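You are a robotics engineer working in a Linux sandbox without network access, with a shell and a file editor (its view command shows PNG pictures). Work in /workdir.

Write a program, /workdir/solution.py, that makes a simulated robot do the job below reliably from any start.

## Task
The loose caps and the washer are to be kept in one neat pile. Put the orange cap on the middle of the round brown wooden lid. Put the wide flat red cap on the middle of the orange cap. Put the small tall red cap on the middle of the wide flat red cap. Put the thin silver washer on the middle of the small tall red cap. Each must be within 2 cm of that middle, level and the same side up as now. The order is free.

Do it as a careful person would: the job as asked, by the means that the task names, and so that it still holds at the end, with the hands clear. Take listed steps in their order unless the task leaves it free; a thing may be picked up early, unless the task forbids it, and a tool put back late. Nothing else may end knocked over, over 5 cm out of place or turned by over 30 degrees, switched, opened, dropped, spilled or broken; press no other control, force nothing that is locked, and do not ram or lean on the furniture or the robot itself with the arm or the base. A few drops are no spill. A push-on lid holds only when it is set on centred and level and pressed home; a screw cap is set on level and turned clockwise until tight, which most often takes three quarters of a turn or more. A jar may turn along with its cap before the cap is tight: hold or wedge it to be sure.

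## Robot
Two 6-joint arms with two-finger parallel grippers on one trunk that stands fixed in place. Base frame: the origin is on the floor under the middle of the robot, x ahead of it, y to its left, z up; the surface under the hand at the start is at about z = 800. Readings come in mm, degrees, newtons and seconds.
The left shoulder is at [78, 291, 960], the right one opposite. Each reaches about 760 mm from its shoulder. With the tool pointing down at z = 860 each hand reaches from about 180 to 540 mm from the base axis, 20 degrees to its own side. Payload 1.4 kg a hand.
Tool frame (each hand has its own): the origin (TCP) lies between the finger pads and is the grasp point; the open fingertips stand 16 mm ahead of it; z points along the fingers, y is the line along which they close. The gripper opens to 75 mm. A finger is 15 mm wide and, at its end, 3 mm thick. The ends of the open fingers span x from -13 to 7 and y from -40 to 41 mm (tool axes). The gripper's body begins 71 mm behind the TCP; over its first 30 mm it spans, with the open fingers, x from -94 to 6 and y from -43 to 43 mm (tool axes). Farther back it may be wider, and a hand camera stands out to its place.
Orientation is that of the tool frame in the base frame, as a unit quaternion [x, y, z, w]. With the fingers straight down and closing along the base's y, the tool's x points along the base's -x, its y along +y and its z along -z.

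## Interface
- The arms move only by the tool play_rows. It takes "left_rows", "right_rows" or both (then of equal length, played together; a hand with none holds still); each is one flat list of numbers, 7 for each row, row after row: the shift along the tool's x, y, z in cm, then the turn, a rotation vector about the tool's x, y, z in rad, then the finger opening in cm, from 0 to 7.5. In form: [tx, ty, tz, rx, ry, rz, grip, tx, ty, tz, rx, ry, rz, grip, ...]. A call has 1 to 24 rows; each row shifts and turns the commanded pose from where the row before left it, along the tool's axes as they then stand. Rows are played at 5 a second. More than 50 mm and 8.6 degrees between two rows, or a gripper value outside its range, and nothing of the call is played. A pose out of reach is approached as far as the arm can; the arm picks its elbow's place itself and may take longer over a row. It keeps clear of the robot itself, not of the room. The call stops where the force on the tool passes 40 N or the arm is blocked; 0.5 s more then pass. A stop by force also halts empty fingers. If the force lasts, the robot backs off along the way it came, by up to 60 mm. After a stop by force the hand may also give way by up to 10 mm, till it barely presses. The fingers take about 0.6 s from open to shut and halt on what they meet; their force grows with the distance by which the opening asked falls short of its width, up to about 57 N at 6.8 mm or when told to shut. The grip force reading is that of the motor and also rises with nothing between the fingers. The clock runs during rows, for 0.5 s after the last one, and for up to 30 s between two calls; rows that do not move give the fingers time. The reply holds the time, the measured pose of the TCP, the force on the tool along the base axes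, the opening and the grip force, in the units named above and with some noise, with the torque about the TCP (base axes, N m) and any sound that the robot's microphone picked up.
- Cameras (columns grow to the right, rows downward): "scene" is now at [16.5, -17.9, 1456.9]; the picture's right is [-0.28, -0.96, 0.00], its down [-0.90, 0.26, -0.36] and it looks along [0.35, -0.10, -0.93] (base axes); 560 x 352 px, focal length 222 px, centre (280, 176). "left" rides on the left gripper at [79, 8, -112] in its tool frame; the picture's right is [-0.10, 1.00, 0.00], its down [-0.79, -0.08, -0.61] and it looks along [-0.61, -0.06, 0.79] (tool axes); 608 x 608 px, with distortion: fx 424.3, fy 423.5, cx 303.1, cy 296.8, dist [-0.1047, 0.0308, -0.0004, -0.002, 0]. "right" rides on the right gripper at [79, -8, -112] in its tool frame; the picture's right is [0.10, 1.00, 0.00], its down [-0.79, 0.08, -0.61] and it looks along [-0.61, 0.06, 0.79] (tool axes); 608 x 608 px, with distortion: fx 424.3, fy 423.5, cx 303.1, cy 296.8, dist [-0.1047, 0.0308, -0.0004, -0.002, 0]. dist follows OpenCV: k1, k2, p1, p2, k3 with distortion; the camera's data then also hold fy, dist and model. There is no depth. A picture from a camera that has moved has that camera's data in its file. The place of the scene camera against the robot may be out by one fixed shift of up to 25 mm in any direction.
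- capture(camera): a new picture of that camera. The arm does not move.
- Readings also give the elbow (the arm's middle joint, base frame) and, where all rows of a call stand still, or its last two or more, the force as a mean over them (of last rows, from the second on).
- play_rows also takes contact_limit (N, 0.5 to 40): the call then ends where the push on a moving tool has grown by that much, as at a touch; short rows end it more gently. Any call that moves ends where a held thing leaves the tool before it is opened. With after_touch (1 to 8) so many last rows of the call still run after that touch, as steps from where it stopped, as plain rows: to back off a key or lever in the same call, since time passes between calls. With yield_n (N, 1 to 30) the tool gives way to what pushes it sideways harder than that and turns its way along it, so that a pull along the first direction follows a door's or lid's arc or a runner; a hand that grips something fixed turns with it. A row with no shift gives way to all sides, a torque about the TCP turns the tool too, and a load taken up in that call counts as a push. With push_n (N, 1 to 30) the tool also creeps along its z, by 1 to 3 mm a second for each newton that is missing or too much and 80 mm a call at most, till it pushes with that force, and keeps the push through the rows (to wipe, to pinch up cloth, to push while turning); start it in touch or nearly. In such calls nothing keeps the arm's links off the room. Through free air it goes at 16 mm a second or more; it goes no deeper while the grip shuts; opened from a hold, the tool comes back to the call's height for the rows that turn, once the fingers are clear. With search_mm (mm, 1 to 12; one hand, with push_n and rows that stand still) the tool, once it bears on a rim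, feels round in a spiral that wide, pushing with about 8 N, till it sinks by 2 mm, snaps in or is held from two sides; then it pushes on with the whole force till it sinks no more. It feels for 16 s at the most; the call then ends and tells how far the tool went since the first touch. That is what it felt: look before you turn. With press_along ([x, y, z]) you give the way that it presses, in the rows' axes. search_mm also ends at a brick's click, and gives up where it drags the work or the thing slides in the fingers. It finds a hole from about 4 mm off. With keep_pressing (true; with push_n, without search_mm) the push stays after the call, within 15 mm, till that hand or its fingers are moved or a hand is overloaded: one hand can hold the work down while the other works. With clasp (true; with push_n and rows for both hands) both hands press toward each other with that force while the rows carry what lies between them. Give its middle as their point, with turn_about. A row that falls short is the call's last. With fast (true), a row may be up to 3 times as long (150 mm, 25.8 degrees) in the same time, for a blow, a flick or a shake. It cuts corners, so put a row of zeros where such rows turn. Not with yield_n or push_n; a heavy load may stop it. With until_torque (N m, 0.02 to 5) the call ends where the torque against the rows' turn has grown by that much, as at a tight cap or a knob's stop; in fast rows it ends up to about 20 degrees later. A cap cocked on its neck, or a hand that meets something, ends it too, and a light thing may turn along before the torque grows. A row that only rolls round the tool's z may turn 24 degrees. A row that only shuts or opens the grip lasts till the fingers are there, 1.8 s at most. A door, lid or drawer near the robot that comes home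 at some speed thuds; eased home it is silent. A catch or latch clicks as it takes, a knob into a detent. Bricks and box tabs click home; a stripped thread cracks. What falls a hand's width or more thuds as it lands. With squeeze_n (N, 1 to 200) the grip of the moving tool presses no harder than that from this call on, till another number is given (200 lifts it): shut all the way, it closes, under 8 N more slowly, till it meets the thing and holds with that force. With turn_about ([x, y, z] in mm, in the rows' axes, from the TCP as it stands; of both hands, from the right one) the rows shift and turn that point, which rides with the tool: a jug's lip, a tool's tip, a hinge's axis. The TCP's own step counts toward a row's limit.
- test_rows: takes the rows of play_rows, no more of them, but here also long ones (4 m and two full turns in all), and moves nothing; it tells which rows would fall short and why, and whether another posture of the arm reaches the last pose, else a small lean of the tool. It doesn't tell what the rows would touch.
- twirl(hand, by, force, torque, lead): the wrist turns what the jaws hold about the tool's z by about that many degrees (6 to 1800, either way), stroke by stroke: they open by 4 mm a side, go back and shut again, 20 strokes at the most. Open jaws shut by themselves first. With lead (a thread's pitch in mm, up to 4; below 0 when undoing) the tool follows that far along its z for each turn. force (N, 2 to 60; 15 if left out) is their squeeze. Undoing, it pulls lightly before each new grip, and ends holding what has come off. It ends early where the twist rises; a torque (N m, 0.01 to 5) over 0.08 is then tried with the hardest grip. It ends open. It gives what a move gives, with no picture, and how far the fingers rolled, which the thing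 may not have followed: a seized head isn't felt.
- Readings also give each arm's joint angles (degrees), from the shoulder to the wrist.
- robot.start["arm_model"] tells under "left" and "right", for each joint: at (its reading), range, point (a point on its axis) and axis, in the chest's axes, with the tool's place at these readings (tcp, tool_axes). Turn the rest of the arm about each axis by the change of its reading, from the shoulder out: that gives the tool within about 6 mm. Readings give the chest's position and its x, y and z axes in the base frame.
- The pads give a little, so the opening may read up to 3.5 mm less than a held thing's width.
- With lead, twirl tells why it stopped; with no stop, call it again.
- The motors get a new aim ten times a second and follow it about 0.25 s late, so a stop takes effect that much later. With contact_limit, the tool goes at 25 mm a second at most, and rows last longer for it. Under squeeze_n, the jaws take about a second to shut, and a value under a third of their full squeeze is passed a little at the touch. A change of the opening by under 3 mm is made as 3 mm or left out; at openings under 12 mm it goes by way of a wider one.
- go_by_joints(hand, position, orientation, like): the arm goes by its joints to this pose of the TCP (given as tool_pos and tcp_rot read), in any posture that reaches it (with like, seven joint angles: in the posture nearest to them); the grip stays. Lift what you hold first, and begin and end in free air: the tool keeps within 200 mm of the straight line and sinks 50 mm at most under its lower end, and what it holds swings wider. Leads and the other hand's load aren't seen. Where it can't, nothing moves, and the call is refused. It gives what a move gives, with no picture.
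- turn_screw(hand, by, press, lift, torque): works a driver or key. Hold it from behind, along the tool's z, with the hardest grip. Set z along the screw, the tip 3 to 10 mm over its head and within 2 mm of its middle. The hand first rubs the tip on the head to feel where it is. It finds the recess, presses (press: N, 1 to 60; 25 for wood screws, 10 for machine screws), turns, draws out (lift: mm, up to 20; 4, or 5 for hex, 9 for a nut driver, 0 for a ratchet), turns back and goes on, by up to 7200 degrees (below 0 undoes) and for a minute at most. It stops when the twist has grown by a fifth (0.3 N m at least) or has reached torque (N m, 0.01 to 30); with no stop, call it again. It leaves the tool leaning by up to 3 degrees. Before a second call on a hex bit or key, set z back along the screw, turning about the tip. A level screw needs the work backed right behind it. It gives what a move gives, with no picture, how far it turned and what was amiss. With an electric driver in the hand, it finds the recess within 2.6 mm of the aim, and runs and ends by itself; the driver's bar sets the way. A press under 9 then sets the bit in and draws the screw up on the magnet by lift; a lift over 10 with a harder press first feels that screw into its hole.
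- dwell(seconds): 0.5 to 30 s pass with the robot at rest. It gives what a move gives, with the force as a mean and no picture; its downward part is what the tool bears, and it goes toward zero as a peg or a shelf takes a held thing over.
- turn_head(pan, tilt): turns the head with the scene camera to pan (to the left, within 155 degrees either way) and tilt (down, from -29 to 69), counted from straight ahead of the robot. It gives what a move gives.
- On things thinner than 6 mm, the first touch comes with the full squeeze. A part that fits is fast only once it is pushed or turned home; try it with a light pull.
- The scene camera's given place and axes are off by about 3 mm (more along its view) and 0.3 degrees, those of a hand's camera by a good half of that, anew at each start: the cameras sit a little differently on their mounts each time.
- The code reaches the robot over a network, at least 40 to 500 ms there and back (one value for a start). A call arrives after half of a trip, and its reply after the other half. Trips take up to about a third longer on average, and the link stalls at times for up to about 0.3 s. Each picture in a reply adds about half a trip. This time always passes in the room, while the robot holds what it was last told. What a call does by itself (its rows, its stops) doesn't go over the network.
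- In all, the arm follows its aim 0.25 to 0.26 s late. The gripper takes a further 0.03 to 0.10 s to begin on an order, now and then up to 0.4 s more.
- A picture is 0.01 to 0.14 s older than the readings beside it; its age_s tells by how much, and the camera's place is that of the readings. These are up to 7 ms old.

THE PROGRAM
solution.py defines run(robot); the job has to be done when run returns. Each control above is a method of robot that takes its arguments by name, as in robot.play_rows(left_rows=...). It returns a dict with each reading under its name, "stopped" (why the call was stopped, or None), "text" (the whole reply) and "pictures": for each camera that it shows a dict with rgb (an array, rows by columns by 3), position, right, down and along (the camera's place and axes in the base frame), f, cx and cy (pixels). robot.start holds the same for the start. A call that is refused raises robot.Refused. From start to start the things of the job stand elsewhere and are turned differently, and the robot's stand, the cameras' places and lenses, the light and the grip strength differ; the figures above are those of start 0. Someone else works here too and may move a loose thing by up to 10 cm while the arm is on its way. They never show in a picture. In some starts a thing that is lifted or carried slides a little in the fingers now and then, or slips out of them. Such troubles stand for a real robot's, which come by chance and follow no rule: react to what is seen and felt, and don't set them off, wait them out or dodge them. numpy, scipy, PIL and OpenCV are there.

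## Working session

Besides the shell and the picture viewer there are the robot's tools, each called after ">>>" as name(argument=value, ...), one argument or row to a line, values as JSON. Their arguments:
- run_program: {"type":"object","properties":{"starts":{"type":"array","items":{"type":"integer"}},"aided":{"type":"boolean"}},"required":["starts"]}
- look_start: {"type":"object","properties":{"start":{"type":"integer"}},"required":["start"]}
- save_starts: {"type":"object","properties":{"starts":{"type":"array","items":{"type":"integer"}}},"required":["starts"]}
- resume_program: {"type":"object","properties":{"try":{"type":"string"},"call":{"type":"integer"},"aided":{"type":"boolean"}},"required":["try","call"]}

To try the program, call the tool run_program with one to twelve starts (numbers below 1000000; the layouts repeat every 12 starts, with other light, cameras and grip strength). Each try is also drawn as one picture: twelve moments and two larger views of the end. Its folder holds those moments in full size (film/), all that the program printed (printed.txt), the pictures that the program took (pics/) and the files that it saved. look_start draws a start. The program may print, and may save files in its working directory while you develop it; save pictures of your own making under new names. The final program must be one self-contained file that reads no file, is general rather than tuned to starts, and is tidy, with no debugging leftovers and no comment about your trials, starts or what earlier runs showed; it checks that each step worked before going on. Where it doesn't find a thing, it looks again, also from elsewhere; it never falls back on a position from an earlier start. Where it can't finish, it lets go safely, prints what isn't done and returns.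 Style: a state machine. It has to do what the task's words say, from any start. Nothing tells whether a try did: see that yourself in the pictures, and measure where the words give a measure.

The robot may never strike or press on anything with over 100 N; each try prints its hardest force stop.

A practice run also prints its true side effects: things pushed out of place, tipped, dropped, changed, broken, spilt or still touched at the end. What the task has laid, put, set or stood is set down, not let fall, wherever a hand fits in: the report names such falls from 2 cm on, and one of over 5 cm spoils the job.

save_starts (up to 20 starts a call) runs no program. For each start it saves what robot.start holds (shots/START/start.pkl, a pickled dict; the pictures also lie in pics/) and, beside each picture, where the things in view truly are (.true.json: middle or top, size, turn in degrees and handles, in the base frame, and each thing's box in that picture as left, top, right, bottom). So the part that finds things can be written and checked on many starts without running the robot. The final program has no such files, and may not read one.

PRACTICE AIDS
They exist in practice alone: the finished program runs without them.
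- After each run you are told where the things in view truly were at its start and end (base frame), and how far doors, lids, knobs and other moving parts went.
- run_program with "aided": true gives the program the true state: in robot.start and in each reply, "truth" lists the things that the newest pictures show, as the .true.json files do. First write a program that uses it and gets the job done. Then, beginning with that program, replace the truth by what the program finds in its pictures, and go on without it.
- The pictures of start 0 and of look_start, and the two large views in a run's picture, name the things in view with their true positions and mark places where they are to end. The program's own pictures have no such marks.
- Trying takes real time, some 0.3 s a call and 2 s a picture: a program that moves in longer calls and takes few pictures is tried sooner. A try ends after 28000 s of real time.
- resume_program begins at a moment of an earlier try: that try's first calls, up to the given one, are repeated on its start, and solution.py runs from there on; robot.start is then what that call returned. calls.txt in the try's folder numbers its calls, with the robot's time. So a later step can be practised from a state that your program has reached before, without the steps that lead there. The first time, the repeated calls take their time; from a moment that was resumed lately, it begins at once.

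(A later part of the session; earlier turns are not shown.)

```bash
cd /workdir; ls; ls runs | tail -30; wc -l dev/*.py; cat dev/a_head.py dev/b_vision.py
```

```text
dev
pics
runs
shots
solution.py
start0
003_start2
003_start7
004_start2
004_start4
005_start0
006_start0
007_start0
007_start1
007_start2
007_start3
008_start10
008_start11
008_start4
008_start5
008_start6
008_start7
008_start8
008_start9
009_start100
009_start101
009_start102
009_start103
009_start104
009_start105
009_start106
009_start107
009_start108
009_start109
009_start110
009_start111
    86 dev/a_head.py
   345 dev/b_vision.py
   272 dev/c_arm.py
  1099 dev/clean.py
    26 dev/colors.py
    16 dev/common.py
   396 dev/d_job.py
    32 dev/kin.py
    15 dev/mont.py
  1099 dev/per.py
    41 dev/rep.py
    16 dev/t1.py
    18 dev/t2.py
    16 dev/t3.py
    16 dev/t4.py
    29 dev/t5.py
     9 dev/t6.py
    21 dev/t7.py
    18 dev/t8.py
    10 dev/tl.py
   111 dev/vis.py
    52 dev/z_rec.py
  3743 total
"""Pile three caps and a washer on the wooden lid, from the bottom up.

The head camera says roughly where things are. The camera on the working hand
then measures each thing against the fingers, because the arm's own readings
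are some millimetres and degrees off. A state machine picks, carries, sets down
and inspects one thing after the other, and looks again after any mishap.

Units are millimetres and the base frame, unless a name says otherwise.
A thing's place is its "foot": the middle of its underside.
"""
from collections import Counter, defaultdict
from dataclasses import dataclass
from enum import Enum, auto

import cv2
import numpy as np
from scipy.ndimage import map_coordinates
from scipy.optimize import least_squares
from scipy.spatial.transform import Rotation

UP = np.array([0.0, 0.0, 1.0])
BENCH_Z = 800.0
WORK_MIDDLE = np.array([425.0, 0.0, BENCH_Z])
WORK_REACH = (245.0, 450.0)
SIDES = {"left": 1, "right": -1}
FULL_OPENING = 75.0


# ------------------------------------------------------------------ the things

@dataclass(frozen=True)
class Thing:
    """An upright round thing, and how it is to be handled."""
    name: str
    colour: str
    radius: float
    height: float
    bevel: float = 0.0        # rounding of the upper edge
    underside: float = 0.0    # height from which its outline shows
    hole: float = 0.0         # radius of the hole in its middle
    roughness: float = 0.15   # how far the outline strays from a circle
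    tip_height: float = 0.0   # fingertips over the foot when it is gripped
    margin: float = 8.0       # room between each open finger and the thing
    squeeze: float = 18.0     # grip force in newtons
    give: float = 0.2         # how far that force bends its outline

    @property
    def opening(self):
        return min(FULL_OPENING, 2 * (self.radius + self.margin))

    @property
    def profile(self):
        """Rows of (radius, height) along the wall, from below."""
        wall = np.linspace(self.underside, self.height - self.bevel, 7)[:-1]
        arc = np.linspace(0, np.pi / 2, 5)
        return np.r_[np.c_[np.full_like(wall, self.radius), wall],
                     np.c_[self.radius + self.bevel * (np.cos(arc) - 1),
                           self.height + self.bevel * (np.sin(arc) - 1)]]


LID = Thing("wooden lid", "wood", 64.5, 38.0, bevel=4.0, underside=20.0, roughness=2.0)
ORANGE = Thing("orange cap", "orange", 32.8, 45.0, bevel=5.5, tip_height=14.0, squeeze=11.0, give=1.0)
FLAT = Thing("wide flat red cap", "red", 26.0, 12.3, bevel=1.0, tip_height=3.0, margin=9.0)
TALL = Thing("small tall red cap", "red", 20.0, 22.0, bevel=2.0, tip_height=7.0, margin=9.0)
WASHER = Thing("washer", "silver", 12.0, 2.5, underside=2.5, hole=6.3)
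PILE = (LID, ORANGE, FLAT, TALL, WASHER)


def unit(vectors):
    return vectors / np.linalg.norm(vectors, axis=-1, keepdims=True)


def turn(rotation_vector):
    return Rotation.from_rotvec(rotation_vector).as_matrix()


def turn_between(start, end):
    """The rotation vector, in base axes, that takes one attitude to another."""
    return Rotation.from_matrix(end @ np.swapaxes(start, -1, -2)).as_rotvec()


def apart(a, b):
    """Horizontal distance between two points."""
    return float(np.hypot(a[0] - b[0], a[1] - b[1]))


# -------------------------------------------------------------------- pictures

def sample(image, pixels):
    return map_coordinates(image, [pixels[..., 1], pixels[..., 0]], order=1, mode="nearest")


def grow(mask, pixels):
    return cv2.dilate(mask.astype(np.uint8), np.ones((2 * pixels + 1,) * 2, np.uint8)) > 0


def bench_grid(middle, reach, step):
    half_x, half_y = np.broadcast_to(reach, 2)
    x, y = np.meshgrid(np.arange(-half_x, half_x + step / 2, step),
                       np.arange(-half_y, half_y + step / 2, step))
    return middle + np.stack([x, y, np.zeros_like(x)], axis=-1)


class View:
    """A picture with its camera's pose, and its colours against the grey bench."""

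    def __init__(self, picture):
        self.focal = np.array([picture["f"], picture.get("fy", picture["f"])], float)
        self.centre = np.array([picture["cx"], picture["cy"]], float)
        self.dist = np.array(picture.get("dist", np.zeros(5)), float)
        self.pos = np.array(picture["position"], float)
        axes = np.array([picture[axis] for axis in ("right", "down", "along")], float)
        self.rot = Rotation.from_matrix(axes.T).as_matrix()
        self.rgb = cv2.GaussianBlur(picture["rgb"].astype(np.float32), (0, 0), 0.6) + 1
        self.hidden = np.zeros(self.rgb.shape[:2], bool)

    def balance(self):
        """Scales the colours so that the bench is (1, 1, 1), and sorts them."""
        pixels = self.project(bench_grid(WORK_MIDDLE, WORK_REACH, 4.0))
        u, v = pixels[self.sees(pixels)].round().astype(int).T
        bench = self.rgb[v, u] if len(u) > 200 else self.rgb[~self.hidden]
        bench = bench[np.ptp(np.log(bench), axis=1) <= np.quantile(np.ptp(np.log(bench), axis=1), 0.7)]
        overexposed = np.clip((self.rgb[..., 0] - 235) / 20, 0, 1)
        self.rgb /= np.median(bench / bench[:, 1:2], axis=0) * np.median(bench[:, 1])
        restored = self.rgb.copy()
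        restored[..., 0] *= 1 + 0.22 * overexposed
        hue, self.saturation, value = cv2.split(cv2.cvtColor(restored, cv2.COLOR_RGB2HSV))
        hue = (hue + 180) % 360 - 180
        vivid = (self.saturation > 0.52) | ((self.saturation > 0.36) & (value > 1.65))
        masks = {"red": (hue > -14) & (hue < 14) & (self.saturation > 0.38),
                 "orange": (hue >= 14) & (hue < 55) & vivid,
                 "wood": (hue >= 12) & (hue < 36) & (self.saturation > 0.21) & ~vivid}
        self.signals = {colour: cv2.GaussianBlur(mask.astype(np.float32), (0, 0), 0.7)
                        for colour, mask in masks.items()}
        self.signals["silver"] = 4 * np.log(self.rgb.min(axis=2) + 0.05)
        return self

    def project(self, points):
        local = (points - self.pos) @ self.rot
        x, y = np.moveaxis(local[..., :2] / np.maximum(local[..., 2:], 1.0), -1, 0).clip(-3, 3)
        k1, k2, p1, p2, k3 = self.dist
        r2 = np.minimum(x * x + y * y, 2.5)
        radial = 1 + r2 * (k1 + r2 * (k2 + r2 * k3))
        bent = np.stack([x * radial + 2 * p1 * x * y + p2 * (r2 + 2 * x * x),
                         y * radial + 2 * p2 * x * y + p1 * (r2 + 2 * y * y)], axis=-1)
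        return bent * self.focal + self.centre

    def rays(self, pixels):
        plain = ((pixels - self.centre) / self.focal).reshape(-1, 1, 2)
        plain = cv2.undistortPoints(plain, np.eye(3), self.dist).reshape(-1, 2)
        return unit(np.c_[plain, np.ones(len(plain))] @ self.rot.T)

    def sees(self, pixels, covered=None):
        rows, columns = self.hidden.shape
        u, v = np.moveaxis(pixels.round().astype(int), -1, 0)
        inside = (u > 0) & (v > 0) & (u < columns - 1) & (v < rows - 1)
        hidden = self.hidden if covered is None else self.hidden | covered
        return inside & ~hidden[v * inside, u * inside]

    def pixels_per_mm(self, point):
        return self.focal[0] / np.linalg.norm(point - self.pos)

    def shadow(self, bodies, pad=4):
        """The pixels covered by convex bodies, each given by its corner points."""
        mask = np.zeros(self.hidden.shape, np.uint8)
        for points in bodies:
            cv2.fillConvexPoly(mask, cv2.convexHull(self.project(points).round().astype(np.int32)), 1)
        return grow(mask, pad)


class HandView(View):
    """A picture from a hand's camera, which knows where that hand's fingers are."""

    # Finger points are (x, outward from the pad, z) in the tool frame.
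    FINGER = np.array([(x, out, z) for x, z, thick in
                       ((-6, 16, 3), (6, 16, 3), (13, -58, 27), (-52, -48, 20))
                       for out in (0, thick)], float)
    FINGER_OUTLINE = np.array([(-27, 0, -15), (-18, 0, 0), (-7, 0, 12), (5.5, 0, 15.7),
                               (7, 2.5, 14), (7, 5, 0), (7, 7, -10)], float)
    BODY = np.array([(x, y, z) for x in (-94, 8) for y in (-75, 75) for z in (-54, -75)], float)

    def __init__(self, picture, tool_pos, tool_rot, tilt, mount_shift, opening):
        super().__init__(picture)
        self.tool_pos, self.tool_rot, self.opening = tool_pos, tool_rot, opening
        self.pos = self.pos + tool_rot @ mount_shift
        self.retilt(tilt)
        self.hidden = self.shadow([self.on_finger(self.FINGER, side) for side in (-1, 1)]
                                  + [self.tool_pos + self.BODY @ self.tool_rot.T])

    def retilt(self, tilt):
        self.pos = self.tool_pos + tilt @ (self.pos - self.tool_pos)
        self.rot, self.tool_rot = tilt @ self.rot, tilt @ self.tool_rot

    def on_finger(self, points, side):
        points = (points + (0, self.opening / 2, 0)) * (1, side, 1)
        return self.tool_pos + points @ self.tool_rot.T

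    def mount_error(self):
        """The shift of the camera (tool axes) that puts the fingers where they show."""
        dark = np.log(self.rgb.mean(axis=2))
        shifts = bench_grid(np.zeros(3), 11, 0.5)[..., :2].reshape(-1, 2)
        score = np.zeros(len(shifts))
        for side in (-1, 1):
            corners = self.project(self.on_finger(self.FINGER_OUTLINE, side))
            for a, b in zip(corners, corners[1:]):
                outward = side * unit(b - a)[::-1] * (1, -1)
                line = np.linspace(a, b, 6) + shifts[:, None]
                step = sample(dark, line + 1.5 * outward) - sample(dark, line - 1.5 * outward)
                score += np.abs(np.clip(step, -0.1, 0.25).mean(axis=1))
        shift = shifts[score.argmax()] / self.pixels_per_mm(self.tool_pos + 10 * self.tool_rot[:, 2])
        return -self.tool_rot.T @ self.rot[:, :2] @ shift


# -------------------------------------------------------------- finding things

def surface(thing, foot, axes=np.eye(3), profile=None):
    """Points on the wall of a thing."""
    profile = thing.profile if profile is None else profile
    angle = np.linspace(0, 2 * np.pi, 72, endpoint=False)
    rings = [np.c_[r * np.cos(angle), r * np.sin(angle), np.full_like(angle, z)] for r, z in profile]
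    return foot + np.concatenate(rings) @ axes.T


def outline(view, points, count=72):
    """Evenly spaced pixels around a convex body, with their outward normals."""
    hull = cv2.convexHull(view.project(points).astype(np.float32))[:, 0].astype(float)
    hull = np.r_[hull, hull[:1]]
    length = np.r_[0, np.cumsum(np.linalg.norm(np.diff(hull, axis=0), axis=1))]
    along = np.linspace(0, length[-1], count, endpoint=False)
    pixels = np.c_[np.interp(along, length, hull[:, 0]), np.interp(along, length, hull[:, 1])]
    tangents = np.roll(pixels, -1, axis=0) - np.roll(pixels, 1, axis=0) + 1e-9
    normals = unit(tangents)[:, ::-1] * (1, -1)
    return pixels, normals * np.sign(np.sum(normals * (pixels - pixels.mean(axis=0))))


def trace_edge(view, signal, pixels, normals, span, covered):
    """Moves outline pixels along their normals to where the signal falls.

    Returns the edge pixels found and the number of pixels that were in sight.
    """
    steps = np.arange(-span, span + 0.1, 0.5)
    lines = pixels[:, None] + steps[:, None] * normals[:, None]
    gap = 1.5 * normals[:, None]
    fall = sample(signal, lines - gap) - sample(signal, lines + gap)
    best = np.argmax(fall * (1 - 0.4 * (steps / span) ** 2), axis=1)
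    rows = np.arange(len(pixels))
    edges = lines[rows, best]
    in_sight = view.sees(pixels + 2 * normals, covered) & view.sees(pixels - 2 * normals, covered)
    found = in_sight & (fall[rows, best] > 0.35) & view.sees(edges, covered)
    edges, normals = edges[found], normals[found]

    across = edges[:, None] + np.linspace(-3, 3, 13)[:, None] * normals[:, None]
    colours = np.stack([sample(view.rgb[..., c], across) for c in range(3)], axis=-1)
    colours -= colours[:, -1:]
    share = np.sum(colours * colours[:, :1], axis=2) / (np.sum(colours[:, :1] ** 2, axis=2) + 1e-6)
    share = share.clip(0, 1)
    offset = (share[:, 1:] + share[:, :-1]).sum(axis=1) / 4 - 3
    return edges + offset[:, None] * normals, in_sight.sum()


def passing_distance(origin, rays, foot, axes, profile):
    """How far each ray passes outside the wall of a thing."""
    origin, rays = (origin - foot) @ axes, rays @ axes
    length = (profile[:, 1] - origin[2]) / np.minimum(rays[:, 2:], -0.02)
    spots = origin[:2] + length[..., None] * rays[:, None, :2]
    radius = np.linalg.norm(spots, axis=2) + 1e-9
    radial = np.einsum("nkj,nj->nk", spots, rays[:, :2]) / radius
    return np.min((radius - profile[:, 0]) * np.sqrt(np.maximum(1 - radial ** 2, 0.02)), axis=1)


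@dataclass
class Sighting:
    foot: np.ndarray
    seen: float      # share of the whole outline that lies on an edge
    agreed: float    # share of the outline in sight that lies on an edge

    @property
    def good(self):
        return self.seen > 0.24 and self.agreed > 0.7


def fit(view, thing, guess, leeway, covered=None, axes=np.eye(3), span=5.0, slack=0.0):
    """Fits a thing's outline to the picture, starting from a guess of its foot.

    leeway is how far the guess may be off along each of the axes; span is how
    far from the guessed outline the first edges are looked for; slack is how
    far the thing may be bent out of shape.
    """
    rims = [(thing.profile, 1)]
    if thing.hole:
        rims.append((np.array([[thing.hole, thing.height]]), -1))
    scale = view.pixels_per_mm(guess)
    noise = thing.roughness + slack + 0.4 / scale
    foot, count = np.array(guess, float), 72 * len(rims)
    for width in (span, span / 2, span / 4, 0):
        traced, in_sight = [], 0
        for profile, outward in rims:
            pixels, normals = outline(view, surface(thing, foot, axes, profile))
            edges, visible = trace_edge(view, view.signals[thing.colour], pixels, outward * normals,
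                                        (width + 3 * noise) * scale, covered)
            in_sight += visible
            if len(edges):
                traced.append((view.rays(edges), profile))
        if sum(len(rays) for rays, _ in traced) < 12:
            return Sighting(foot, 0.0, 0.0)

        def misses(place):
            return np.concatenate([passing_distance(view.pos, rays, place, axes, profile)
                                   for rays, profile in traced])

        def residuals(place):
            soft = 2 * noise + width / 3
            robust = soft * np.arcsinh(misses(place) / soft) / noise
            return np.r_[robust / 3, (place - guess) @ axes / leeway]

        foot = foot + least_squares(lambda shift: residuals(foot + shift), np.zeros(3), max_nfev=8).x
    on_edge = np.sum(np.abs(misses(foot)) < 2.5 * noise)
    return Sighting(foot, on_edge / count, on_edge / max(in_sight, 1))


def candidates(view, thing, middle, reach, covered=None, count=4):
    """The feet, at the height of middle, where the picture looks most like the thing."""
    signal = view.signals[thing.colour]
    feet = bench_grid(middle, reach, 2.0 if thing.hole else 3.0).reshape(-1, 3)
    tops = view.project(feet + thing.height * UP)
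    likely = view.sees(tops)
    if not thing.hole:
        coloured = signal > 0.5 if covered is None else (signal > 0.5) | covered
        coloured = grow(coloured, int(0.2 * thing.radius * view.pixels_per_mm(middle)) + 2)
        likely &= sample(coloured.astype(np.float32), tops) > 0.5
    feet, tops = feet[likely], tops[likely]

    band = (thing.radius - thing.hole) / 2 if thing.hole else 1.5 + 0.12 * thing.radius
    score, weight = np.zeros(len(feet)), np.zeros(len(feet))
    for angle in np.linspace(0, 2 * np.pi, 16, endpoint=False):
        outward = np.array([np.cos(angle), np.sin(angle), 0])
        far_side = (feet - view.pos) @ outward + thing.radius > 0
        rim = feet + np.where(far_side, thing.height, thing.underside)[:, None] * UP
        inner = view.project(rim + (thing.radius - band) * outward)
        outer = view.project(rim + (thing.radius + band) * outward)
        around = sample(signal, outer)
        if thing.hole:
            around = np.maximum(around, sample(signal, tops))
        visible = view.sees(inner, covered) & view.sees(outer, covered)
        score += visible * np.clip(sample(signal, inner) - around, -1, 1)
        weight += visible
    score /= np.maximum(weight, 11)

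    best = []
    while len(best) < count and len(feet) and score.max() > 0.3:
        best.append((feet[score.argmax()], score.max()))
        score[np.linalg.norm(feet - best[-1][0], axis=1) < thing.radius] = 0
    return best


def locate(view, thing, middle, reach, covered=None, height_leeway=8.0):
    """The foot of the thing within reach of middle and at about its height, or None."""
    for guess, _ in candidates(view, thing, middle, reach, covered):
        sighting = fit(view, thing, guess, (50, 50, height_leeway), covered)
        if sighting.good and abs(sighting.foot[2] - middle[2]) < 3 * height_leeway:
            return sighting.foot
    return None


# --------------------------------------------------------- the hand's true tilt

def bench_texture(view, grid):
    """The grain of the bench as seen from above, and where it is in sight."""
    pixels = view.project(grid)
    valid = view.sees(pixels, grow(view.saturation > 0.27, 4)) & (unit(view.pos - grid)[..., 2] > 0.33)
    weight = valid.astype(np.float32)
    grey = np.log(sample(view.rgb.mean(axis=2), pixels) + 0.1) * weight

    def smooth(sigma):
        return cv2.GaussianBlur(grey, (0, 0), sigma) / (cv2.GaussianBlur(weight, (0, 0), sigma) + 1e-6)

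    return (smooth(1) - smooth(6)) * weight, valid


def match_bench(first, second, middle, step=0.6, half=20, span=22):
    """Pairs of places at which two views show the same patch of the bench."""
    grid = bench_grid(middle, 156, step)
    (grain_1, valid_1), (grain_2, valid_2) = bench_texture(first, grid), bench_texture(second, grid)
    border, pairs = half + span, []
    for i in range(border, len(grid) - border, half):
        for j in range(border, len(grid) - border, half):
            patch = np.s_[i - half:i + half + 1, j - half:j + half + 1]
            if valid_1[patch].mean() < 0.9 or valid_2[patch].mean() < 0.97:
                continue
            area = grain_1[i - border:i + border + 1, j - border:j + border + 1]
            alike = cv2.matchTemplate(area, grain_2[patch], cv2.TM_CCOEFF_NORMED)
            _, peak, _, (u, v) = cv2.minMaxLoc(alike)
            if peak > 0.5 and 0 < u < 2 * span and 0 < v < 2 * span:
                before, after = alike[[v, v - 1], [u - 1, u]], alike[[v, v + 1], [u + 1, u]]
                shift = np.array([u, v]) - span + (before - after) / (2 * (before + after) - 4 * peak - 1e-9)
                pairs.append((grid[i, j] + step * np.r_[shift, 0], grid[i, j]))
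    return np.array(pairs)


def measure_tilt(first, second, middle):
    """The turn about the base's x and y that the second view lacks, with its covariance.

    Only with the right tilt do two views of the level bench lie on each other.
    Returns None where they show too little of it.
    """
    pairs = match_bench(first, second, middle)
    if len(pairs) < 25:
        return None

    def on_bench(view, places, tilt, shift=0):
        origin = view.tool_pos + tilt @ (view.pos - view.tool_pos) + shift
        rays = (places - view.pos) @ tilt.T
        return (origin + rays * (middle[2] - origin[2]) / rays[:, 2:])[:, :2]

    def gaps(x):
        tilt = turn([x[0], x[1], 0])
        return on_bench(first, pairs[:, 0], turn(x[2:5]) @ tilt, x[5:]) - on_bench(second, pairs[:, 1], tilt)

    leeway = np.array([0.1, 0.1, 0.02, 0.02, 0.02, 4, 4, 4])
    x, weights = np.zeros(8), np.ones((len(pairs), 1))
    for tolerance in (4, 2, 1, 0.5, 0.3, 0.25):
        result = least_squares(lambda x: np.r_[(gaps(x) * weights).ravel() / 0.3, x / leeway],
                               x, x_scale=leeway, max_nfev=4)
        x = result.x
        errors = np.linalg.norm(gaps(x), axis=1)
        weights = 1 / (1 + (errors[:, None] / tolerance) ** 2)
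    if np.sum(errors < 0.5) < max(20, len(pairs) / 2):
        return None
    return x[:2], np.linalg.inv(result.jac.T @ result.jac)[:2, :2]
```

```bash
cd /workdir; cat dev/c_arm.py
```

```text
# -------------------------------------------------------------------- the arms

class Mishap(Exception):
    """A step went otherwise than planned."""


def attitude(yaw, lean):
    """Fingers down, facing yaw and leaning that way by lean (degrees)."""
    return Rotation.from_euler("ZY", [yaw, 180 - lean], degrees=True).as_matrix()


def heading(rot):
    """The horizontal direction in which the hand and its camera face."""
    return unit(np.cross(rot[:, 1], UP))


def level_axes(rot):
    """Columns: ahead of the hand, across it (the fingers close this way) and up."""
    return np.array([heading(rot), np.cross(UP, heading(rot)), UP]).T


class Chain:
    """An arm's kinematics, for many poses at once."""

    SEED = np.radians([0, 35, 105, 45, 90, 0])

    def __init__(self, start, side):
        model = start["arm_model"][side]
        chest, axes = np.array(start["chest position"]), np.array(start["chest axes"])
        self.used = np.any(model["axis"], axis=1)
        self.rest = np.radians(model["at"])[self.used]
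        self.low, self.high = np.radians(model["range"])[self.used].T
        self.points = chest + np.array(model["point"])[self.used] @ axes
        self.axes = unit(np.array(model["axis"])[self.used] @ axes)
        self.tcp = chest + np.array(model["tcp"]) @ axes
        self.rot = Rotation.from_matrix((np.array(model["tool_axes"]) @ axes).T).as_matrix()

    def forward(self, angles):
        """Tool positions and attitudes, and each joint's shift and turn of the tool."""
        rot, shift = np.tile(np.eye(3), (len(angles), 1, 1)), np.zeros((len(angles), 3))
        axes, points = [], []
        for axis, point, angle in zip(self.axes, self.points, (angles - self.rest).T):
            axes.append(rot @ axis)
            points.append(rot @ point + shift)
            rot = rot @ turn(np.outer(angle, axis))
            shift = points[-1] - rot @ point
        pos, axes = rot @ self.tcp + shift, np.stack(axes, axis=1)
        return pos, rot @ self.rot, np.cross(axes, pos[:, None] - np.stack(points, axis=1)), axes

    def solve(self, positions, rots):
        """Joint angles for the poses, and by how much each falls short."""
        angles = np.tile(self.SEED, (len(positions), 1))
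        for _ in range(25):
            pos, rot, shifts, turns = self.forward(angles)
            error = np.c_[positions - pos, 200 * turn_between(rot, rots)]
            jacobian = np.concatenate([shifts, 200 * turns], axis=2)
            step = np.linalg.solve(jacobian @ jacobian.transpose(0, 2, 1) + 100 * np.eye(6),
                                   jacobian @ error[..., None])[..., 0]
            step /= np.maximum(1, np.abs(step).max(axis=1, keepdims=True) / 0.4)
            angles = np.clip(angles + step, self.low, self.high)
        return angles, np.linalg.norm(error, axis=1)


class Arm:
    """One arm with its gripper and camera. Its poses are corrected for the true tilt."""

    CAMERA = np.array([79.0, 8.0, -112.0])
    FRICTION_LAG = np.radians([0.22, 0.5, 0.42, 0.3, 0.22, 0.25])
    FEELING_STEP = 3.5

    def __init__(self, robot, side):
        self.robot, self.side, self.sign = robot, side, SIDES[side]
        self.chain = Chain(robot.start, side)
        self.offsets = np.zeros(6)                        # what each joint's reading lacks
        self.offset_spread = np.eye(6) * np.radians(2) ** 2
        self.drag = np.zeros(6)                           # -1 to 1: the way each joint was last driven
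        self.grip = FULL_OPENING
        self.read(robot.start)
        given = self.read_rot.T @ (robot.start["pictures"][side]["position"] - self.pos)
        self.mount_shift = self.CAMERA * (1, self.sign, 1) - given
        self.mount_estimates = []

    def read(self, reply):
        self.pos = np.array(reply[f"{self.side}_tool_pos"], float)
        self.read_rot = Rotation.from_quat(reply[f"{self.side}_tcp_rot"]).as_matrix()
        self.width = reply[f"{self.side}_grip_width"]
        angles = np.radians(reply[f"{self.side}_joint angles"])[self.chain.used]
        self.joint_axes = self.chain.forward(angles[None])[3][0]

    def tilt_at(self, joint_axes):
        return turn(self.offsets @ joint_axes * (1, 1, 0))

    @property
    def rot(self):
        return self.tilt_at(self.joint_axes) @ self.read_rot

    def solve(self, positions, rots):
        """Joint angles, shortfalls and attitudes to command for true attitudes."""
        angles, _ = self.chain.solve(positions, rots)
        rots = self.tilt_at(self.chain.forward(angles)[3]).transpose(0, 2, 1) @ rots
        return *self.chain.solve(positions, rots), rots

    def yaw_towards(self, point):
        x, y, _ = point - self.chain.points[0]
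        return np.degrees(np.arctan2(y, x))

    def look(self):
        picture = self.robot.capture(camera=self.side)["pictures"][self.side]
        view = HandView(picture, self.pos, self.read_rot, self.tilt_at(self.joint_axes),
                        self.mount_shift, self.width).balance()
        if self.grip > 0 and len(self.mount_estimates) < 7:
            self.mount_estimates.append(self.mount_shift + view.mount_error())
            self.mount_shift = np.median(self.mount_estimates, axis=0)
        return view

    def learn_tilt(self, earlier, view, middle):
        """Updates the joint offsets from the present view and an earlier one."""
        measured = measure_tilt(earlier, view, middle)
        if measured is None:
            return False
        error, spread = measured
        effect = self.joint_axes[:, :2].T
        prior = self.offset_spread + np.eye(6) * np.radians(0.5) ** 2
        gain = prior @ effect.T @ np.linalg.inv(effect @ prior @ effect.T + spread)
        before = self.rot
        self.offsets = self.offsets + gain @ error
        self.offset_spread = prior - gain @ effect @ prior
        for each in (earlier, view):
            each.retilt(self.rot @ before.T)
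        return True

    def play(self, steps, **options):
        """Plays rows of (shift in cm, turn), both along the tool's axes."""
        for first in range(0, len(steps), 24):
            rows = [float(value) for step in steps[first:first + 24] for value in (*step, self.grip / 10)]
            reply = self.robot.play_rows(**{f"{self.side}_rows": rows}, **options)
            self.read(reply)
            if reply["stopped"]:
                self.drag = np.zeros(6)
                raise Mishap(f"the {self.side} arm was stopped")

    def follow(self, path, speed=170.0):
        """Moves through (position, attitude) poses, leading each joint by its friction lag."""
        positions = np.array([self.pos] + [pos for pos, _ in path])
        rots = np.array([self.rot] + [rot for _, rot in path])
        turns = turn_between(rots[:-1], rots[1:])
        rows = np.maximum(np.linalg.norm(np.diff(positions, axis=0), axis=1) / (speed / 5),
                          np.degrees(np.linalg.norm(turns, axis=1)) / 5.5) + 1e-6
        marks = np.r_[0, np.cumsum(rows)]
        share = (1 - np.cos(np.linspace(0, np.pi, int(1.6 * marks[-1]) + 2))) / 2
        index = np.interp(share * marks[-1], marks, np.arange(len(marks)))
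        leg = np.minimum(index.astype(int), len(path) - 1)
        part = (index - leg)[:, None]
        positions = positions[leg] + part * (positions[leg + 1] - positions[leg])
        angles, _, rots = self.solve(positions, turn(part * turns[leg]) @ rots[leg])

        drags = [self.drag]
        for change in np.diff(angles, axis=0):
            drags.append(np.clip(drags[-1] + change / np.radians(0.12), -1, 1))
        self.drag = drags[-1]
        lead = (np.array(drags) * self.FRICTION_LAG)[:, None]
        _, _, joint_shifts, joint_turns = self.chain.forward(angles)
        positions = positions + (lead @ joint_shifts)[:, 0]
        rots = turn((lead @ joint_turns)[:, 0]) @ rots
        self.play([np.r_[(positions[i + 1] - positions[i]) @ rots[i] / 10,
                         turn_between(rots[i], rots[i + 1]) @ rots[i]] for i in range(len(rots) - 1)])

    def is_over(self, point):
        """Whether the hand is near enough over a point to go straight down to it."""
        ahead, across, _ = np.abs((point - self.pos) @ level_axes(self.rot))
        return ahead < 4 and across < 2

    def rise(self, by, speed=80.0):
        self.follow([(self.pos + by * UP, self.rot)], speed)

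    def ease(self, by):
        """Takes back a push that goes so many millimetres beyond a touch."""
        self.play([np.r_[by * UP @ self.read_rot / 10, np.zeros(3)]])

    def feel_down(self, lowest, press):
        """Lowers the hand in short steps till it stalls; tells whether it did above lowest.

        The joints' friction drowns the force reading, so the travel tells of the
        touch: the hand has to fall behind its aim by press millimetres.
        """
        aim = self.pos[2]
        while self.pos[2] > lowest and aim > lowest - 15:
            before = self.pos[2]
            self.rise(-self.FEELING_STEP)
            aim = min(aim, before) - self.FEELING_STEP
            if before - self.pos[2] < self.FEELING_STEP / 2 and self.pos[2] - aim > press:
                self.ease(self.pos[2] - aim)
                return True
        return False

    def open(self, width):
        self.grip = min(width, FULL_OPENING)
        self.play([np.zeros(6)] * 4)

    def shut(self, squeeze):
        self.grip = 0
        self.play([np.zeros(6)] * 6, squeeze_n=squeeze)

    def holds(self, thing):
        return self.grip == 0 and -8 < self.width - 2 * thing.radius < 4


# -------------------------------------------------------------------- planning

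LEANS = np.arange(0, 41, 5)
YAW_OFFSETS = np.arange(-90, 91, 15)


def hand_balls(opening):
    """Balls (x, y, z, radius) in the tool frame that enclose hand and camera."""
    half = opening / 2
    balls = [(86, 8, -121, 34), (40, 8, -120, 22), (-44, 25, -105, 50), (-8, half + 14, -55, 22),
             (-42, half + 12, -58, 20), (-12, half + 5, -24, 18), (-2, half + 2, 6, 10)]
    return np.array([(x, side * y, z, r) for x, y, z, r in balls for side in (-1, 1)], float)


def hand_gaps(positions, rots, opening, thing, foot):
    """Per pose and ball: how far the hand is beside and above a thing."""
    balls = hand_balls(opening)
    centres = positions[:, None] + balls[:, :3] @ rots.transpose(0, 2, 1) - foot
    return (np.linalg.norm(centres[..., :2], axis=2) - thing.radius,
            centres[..., 2] - thing.height, balls[:, 3])


def grip_point(thing, foot, rot):
    """Where the TCP is when the fingers hold a thing that stands at foot."""
    lean = np.degrees(np.arccos(min(-rot[2, 2], 1)))
    return foot + thing.tip_height * UP - rot @ (min(0.2 * lean, 5), 0, 16)


def pick_points(thing, foot, rot, sign):
    """The TCP for the far look, the near look, just over the thing, and around it."""
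    around = grip_point(thing, foot, rot)
    over = around + (thing.height - thing.tip_height + 10) * UP
    return [over + rot @ (0, 45 * sign, -95), over + rot @ (0, 0, -35), over, around]


def place_points(thing, foot, rot, _sign=None):
    """The TCP for looking at the place, just over it, on it, and clear of it again."""
    down = grip_point(thing, foot, rot)
    return [down - 50 * rot[:, 2] + 10 * heading(rot), down + 14 * UP, down,
            down + (thing.height - thing.tip_height + 20) * UP]


def rate_attitudes(arm, points, thing, foot, obstacles, leans=LEANS):
    """For each lean the best attitude for working at foot, with its cost (inf if none)."""
    yaws = arm.yaw_towards(foot) + YAW_OFFSETS
    rots = np.array([[attitude(yaw, lean) for yaw in yaws] for lean in leans])
    stations = np.array([points(thing, foot, rot, arm.sign) for rot in rots.reshape(-1, 3, 3)])
    positions = stations.reshape(-1, 3)
    each_rot = np.repeat(rots.reshape(-1, 3, 3), stations.shape[1], axis=0)
    angles, shortfall, _ = arm.solve(positions, each_rot)

    spare = np.degrees(np.minimum(angles - arm.chain.low, arm.chain.high - angles))
    spare[:, 2] = spare[:, 2] / 3 - 4      # a nearly straight elbow has little reach left
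    spare = spare.min(axis=1)
    room = np.full(len(positions), 40.0)
    for other, other_foot in obstacles:
        beside, above, radii = hand_gaps(positions, each_rot, thing.opening, other, other_foot)
        room = np.minimum(room, (np.hypot(beside.clip(0), above.clip(0)) - radii).min(axis=1))
    cost = 2.5 * np.maximum(0, 14 - spare) + 0.02 * (40 - room) ** 2
    cost[(shortfall > 2) | (spare < 2) | (room < 2)] = np.inf
    cost = cost.reshape(len(leans), len(yaws), -1).max(axis=2) + 0.1 * np.abs(YAW_OFFSETS)
    best = (np.arange(len(leans)), cost.argmin(axis=1))
    return cost[best], rots[best]
```

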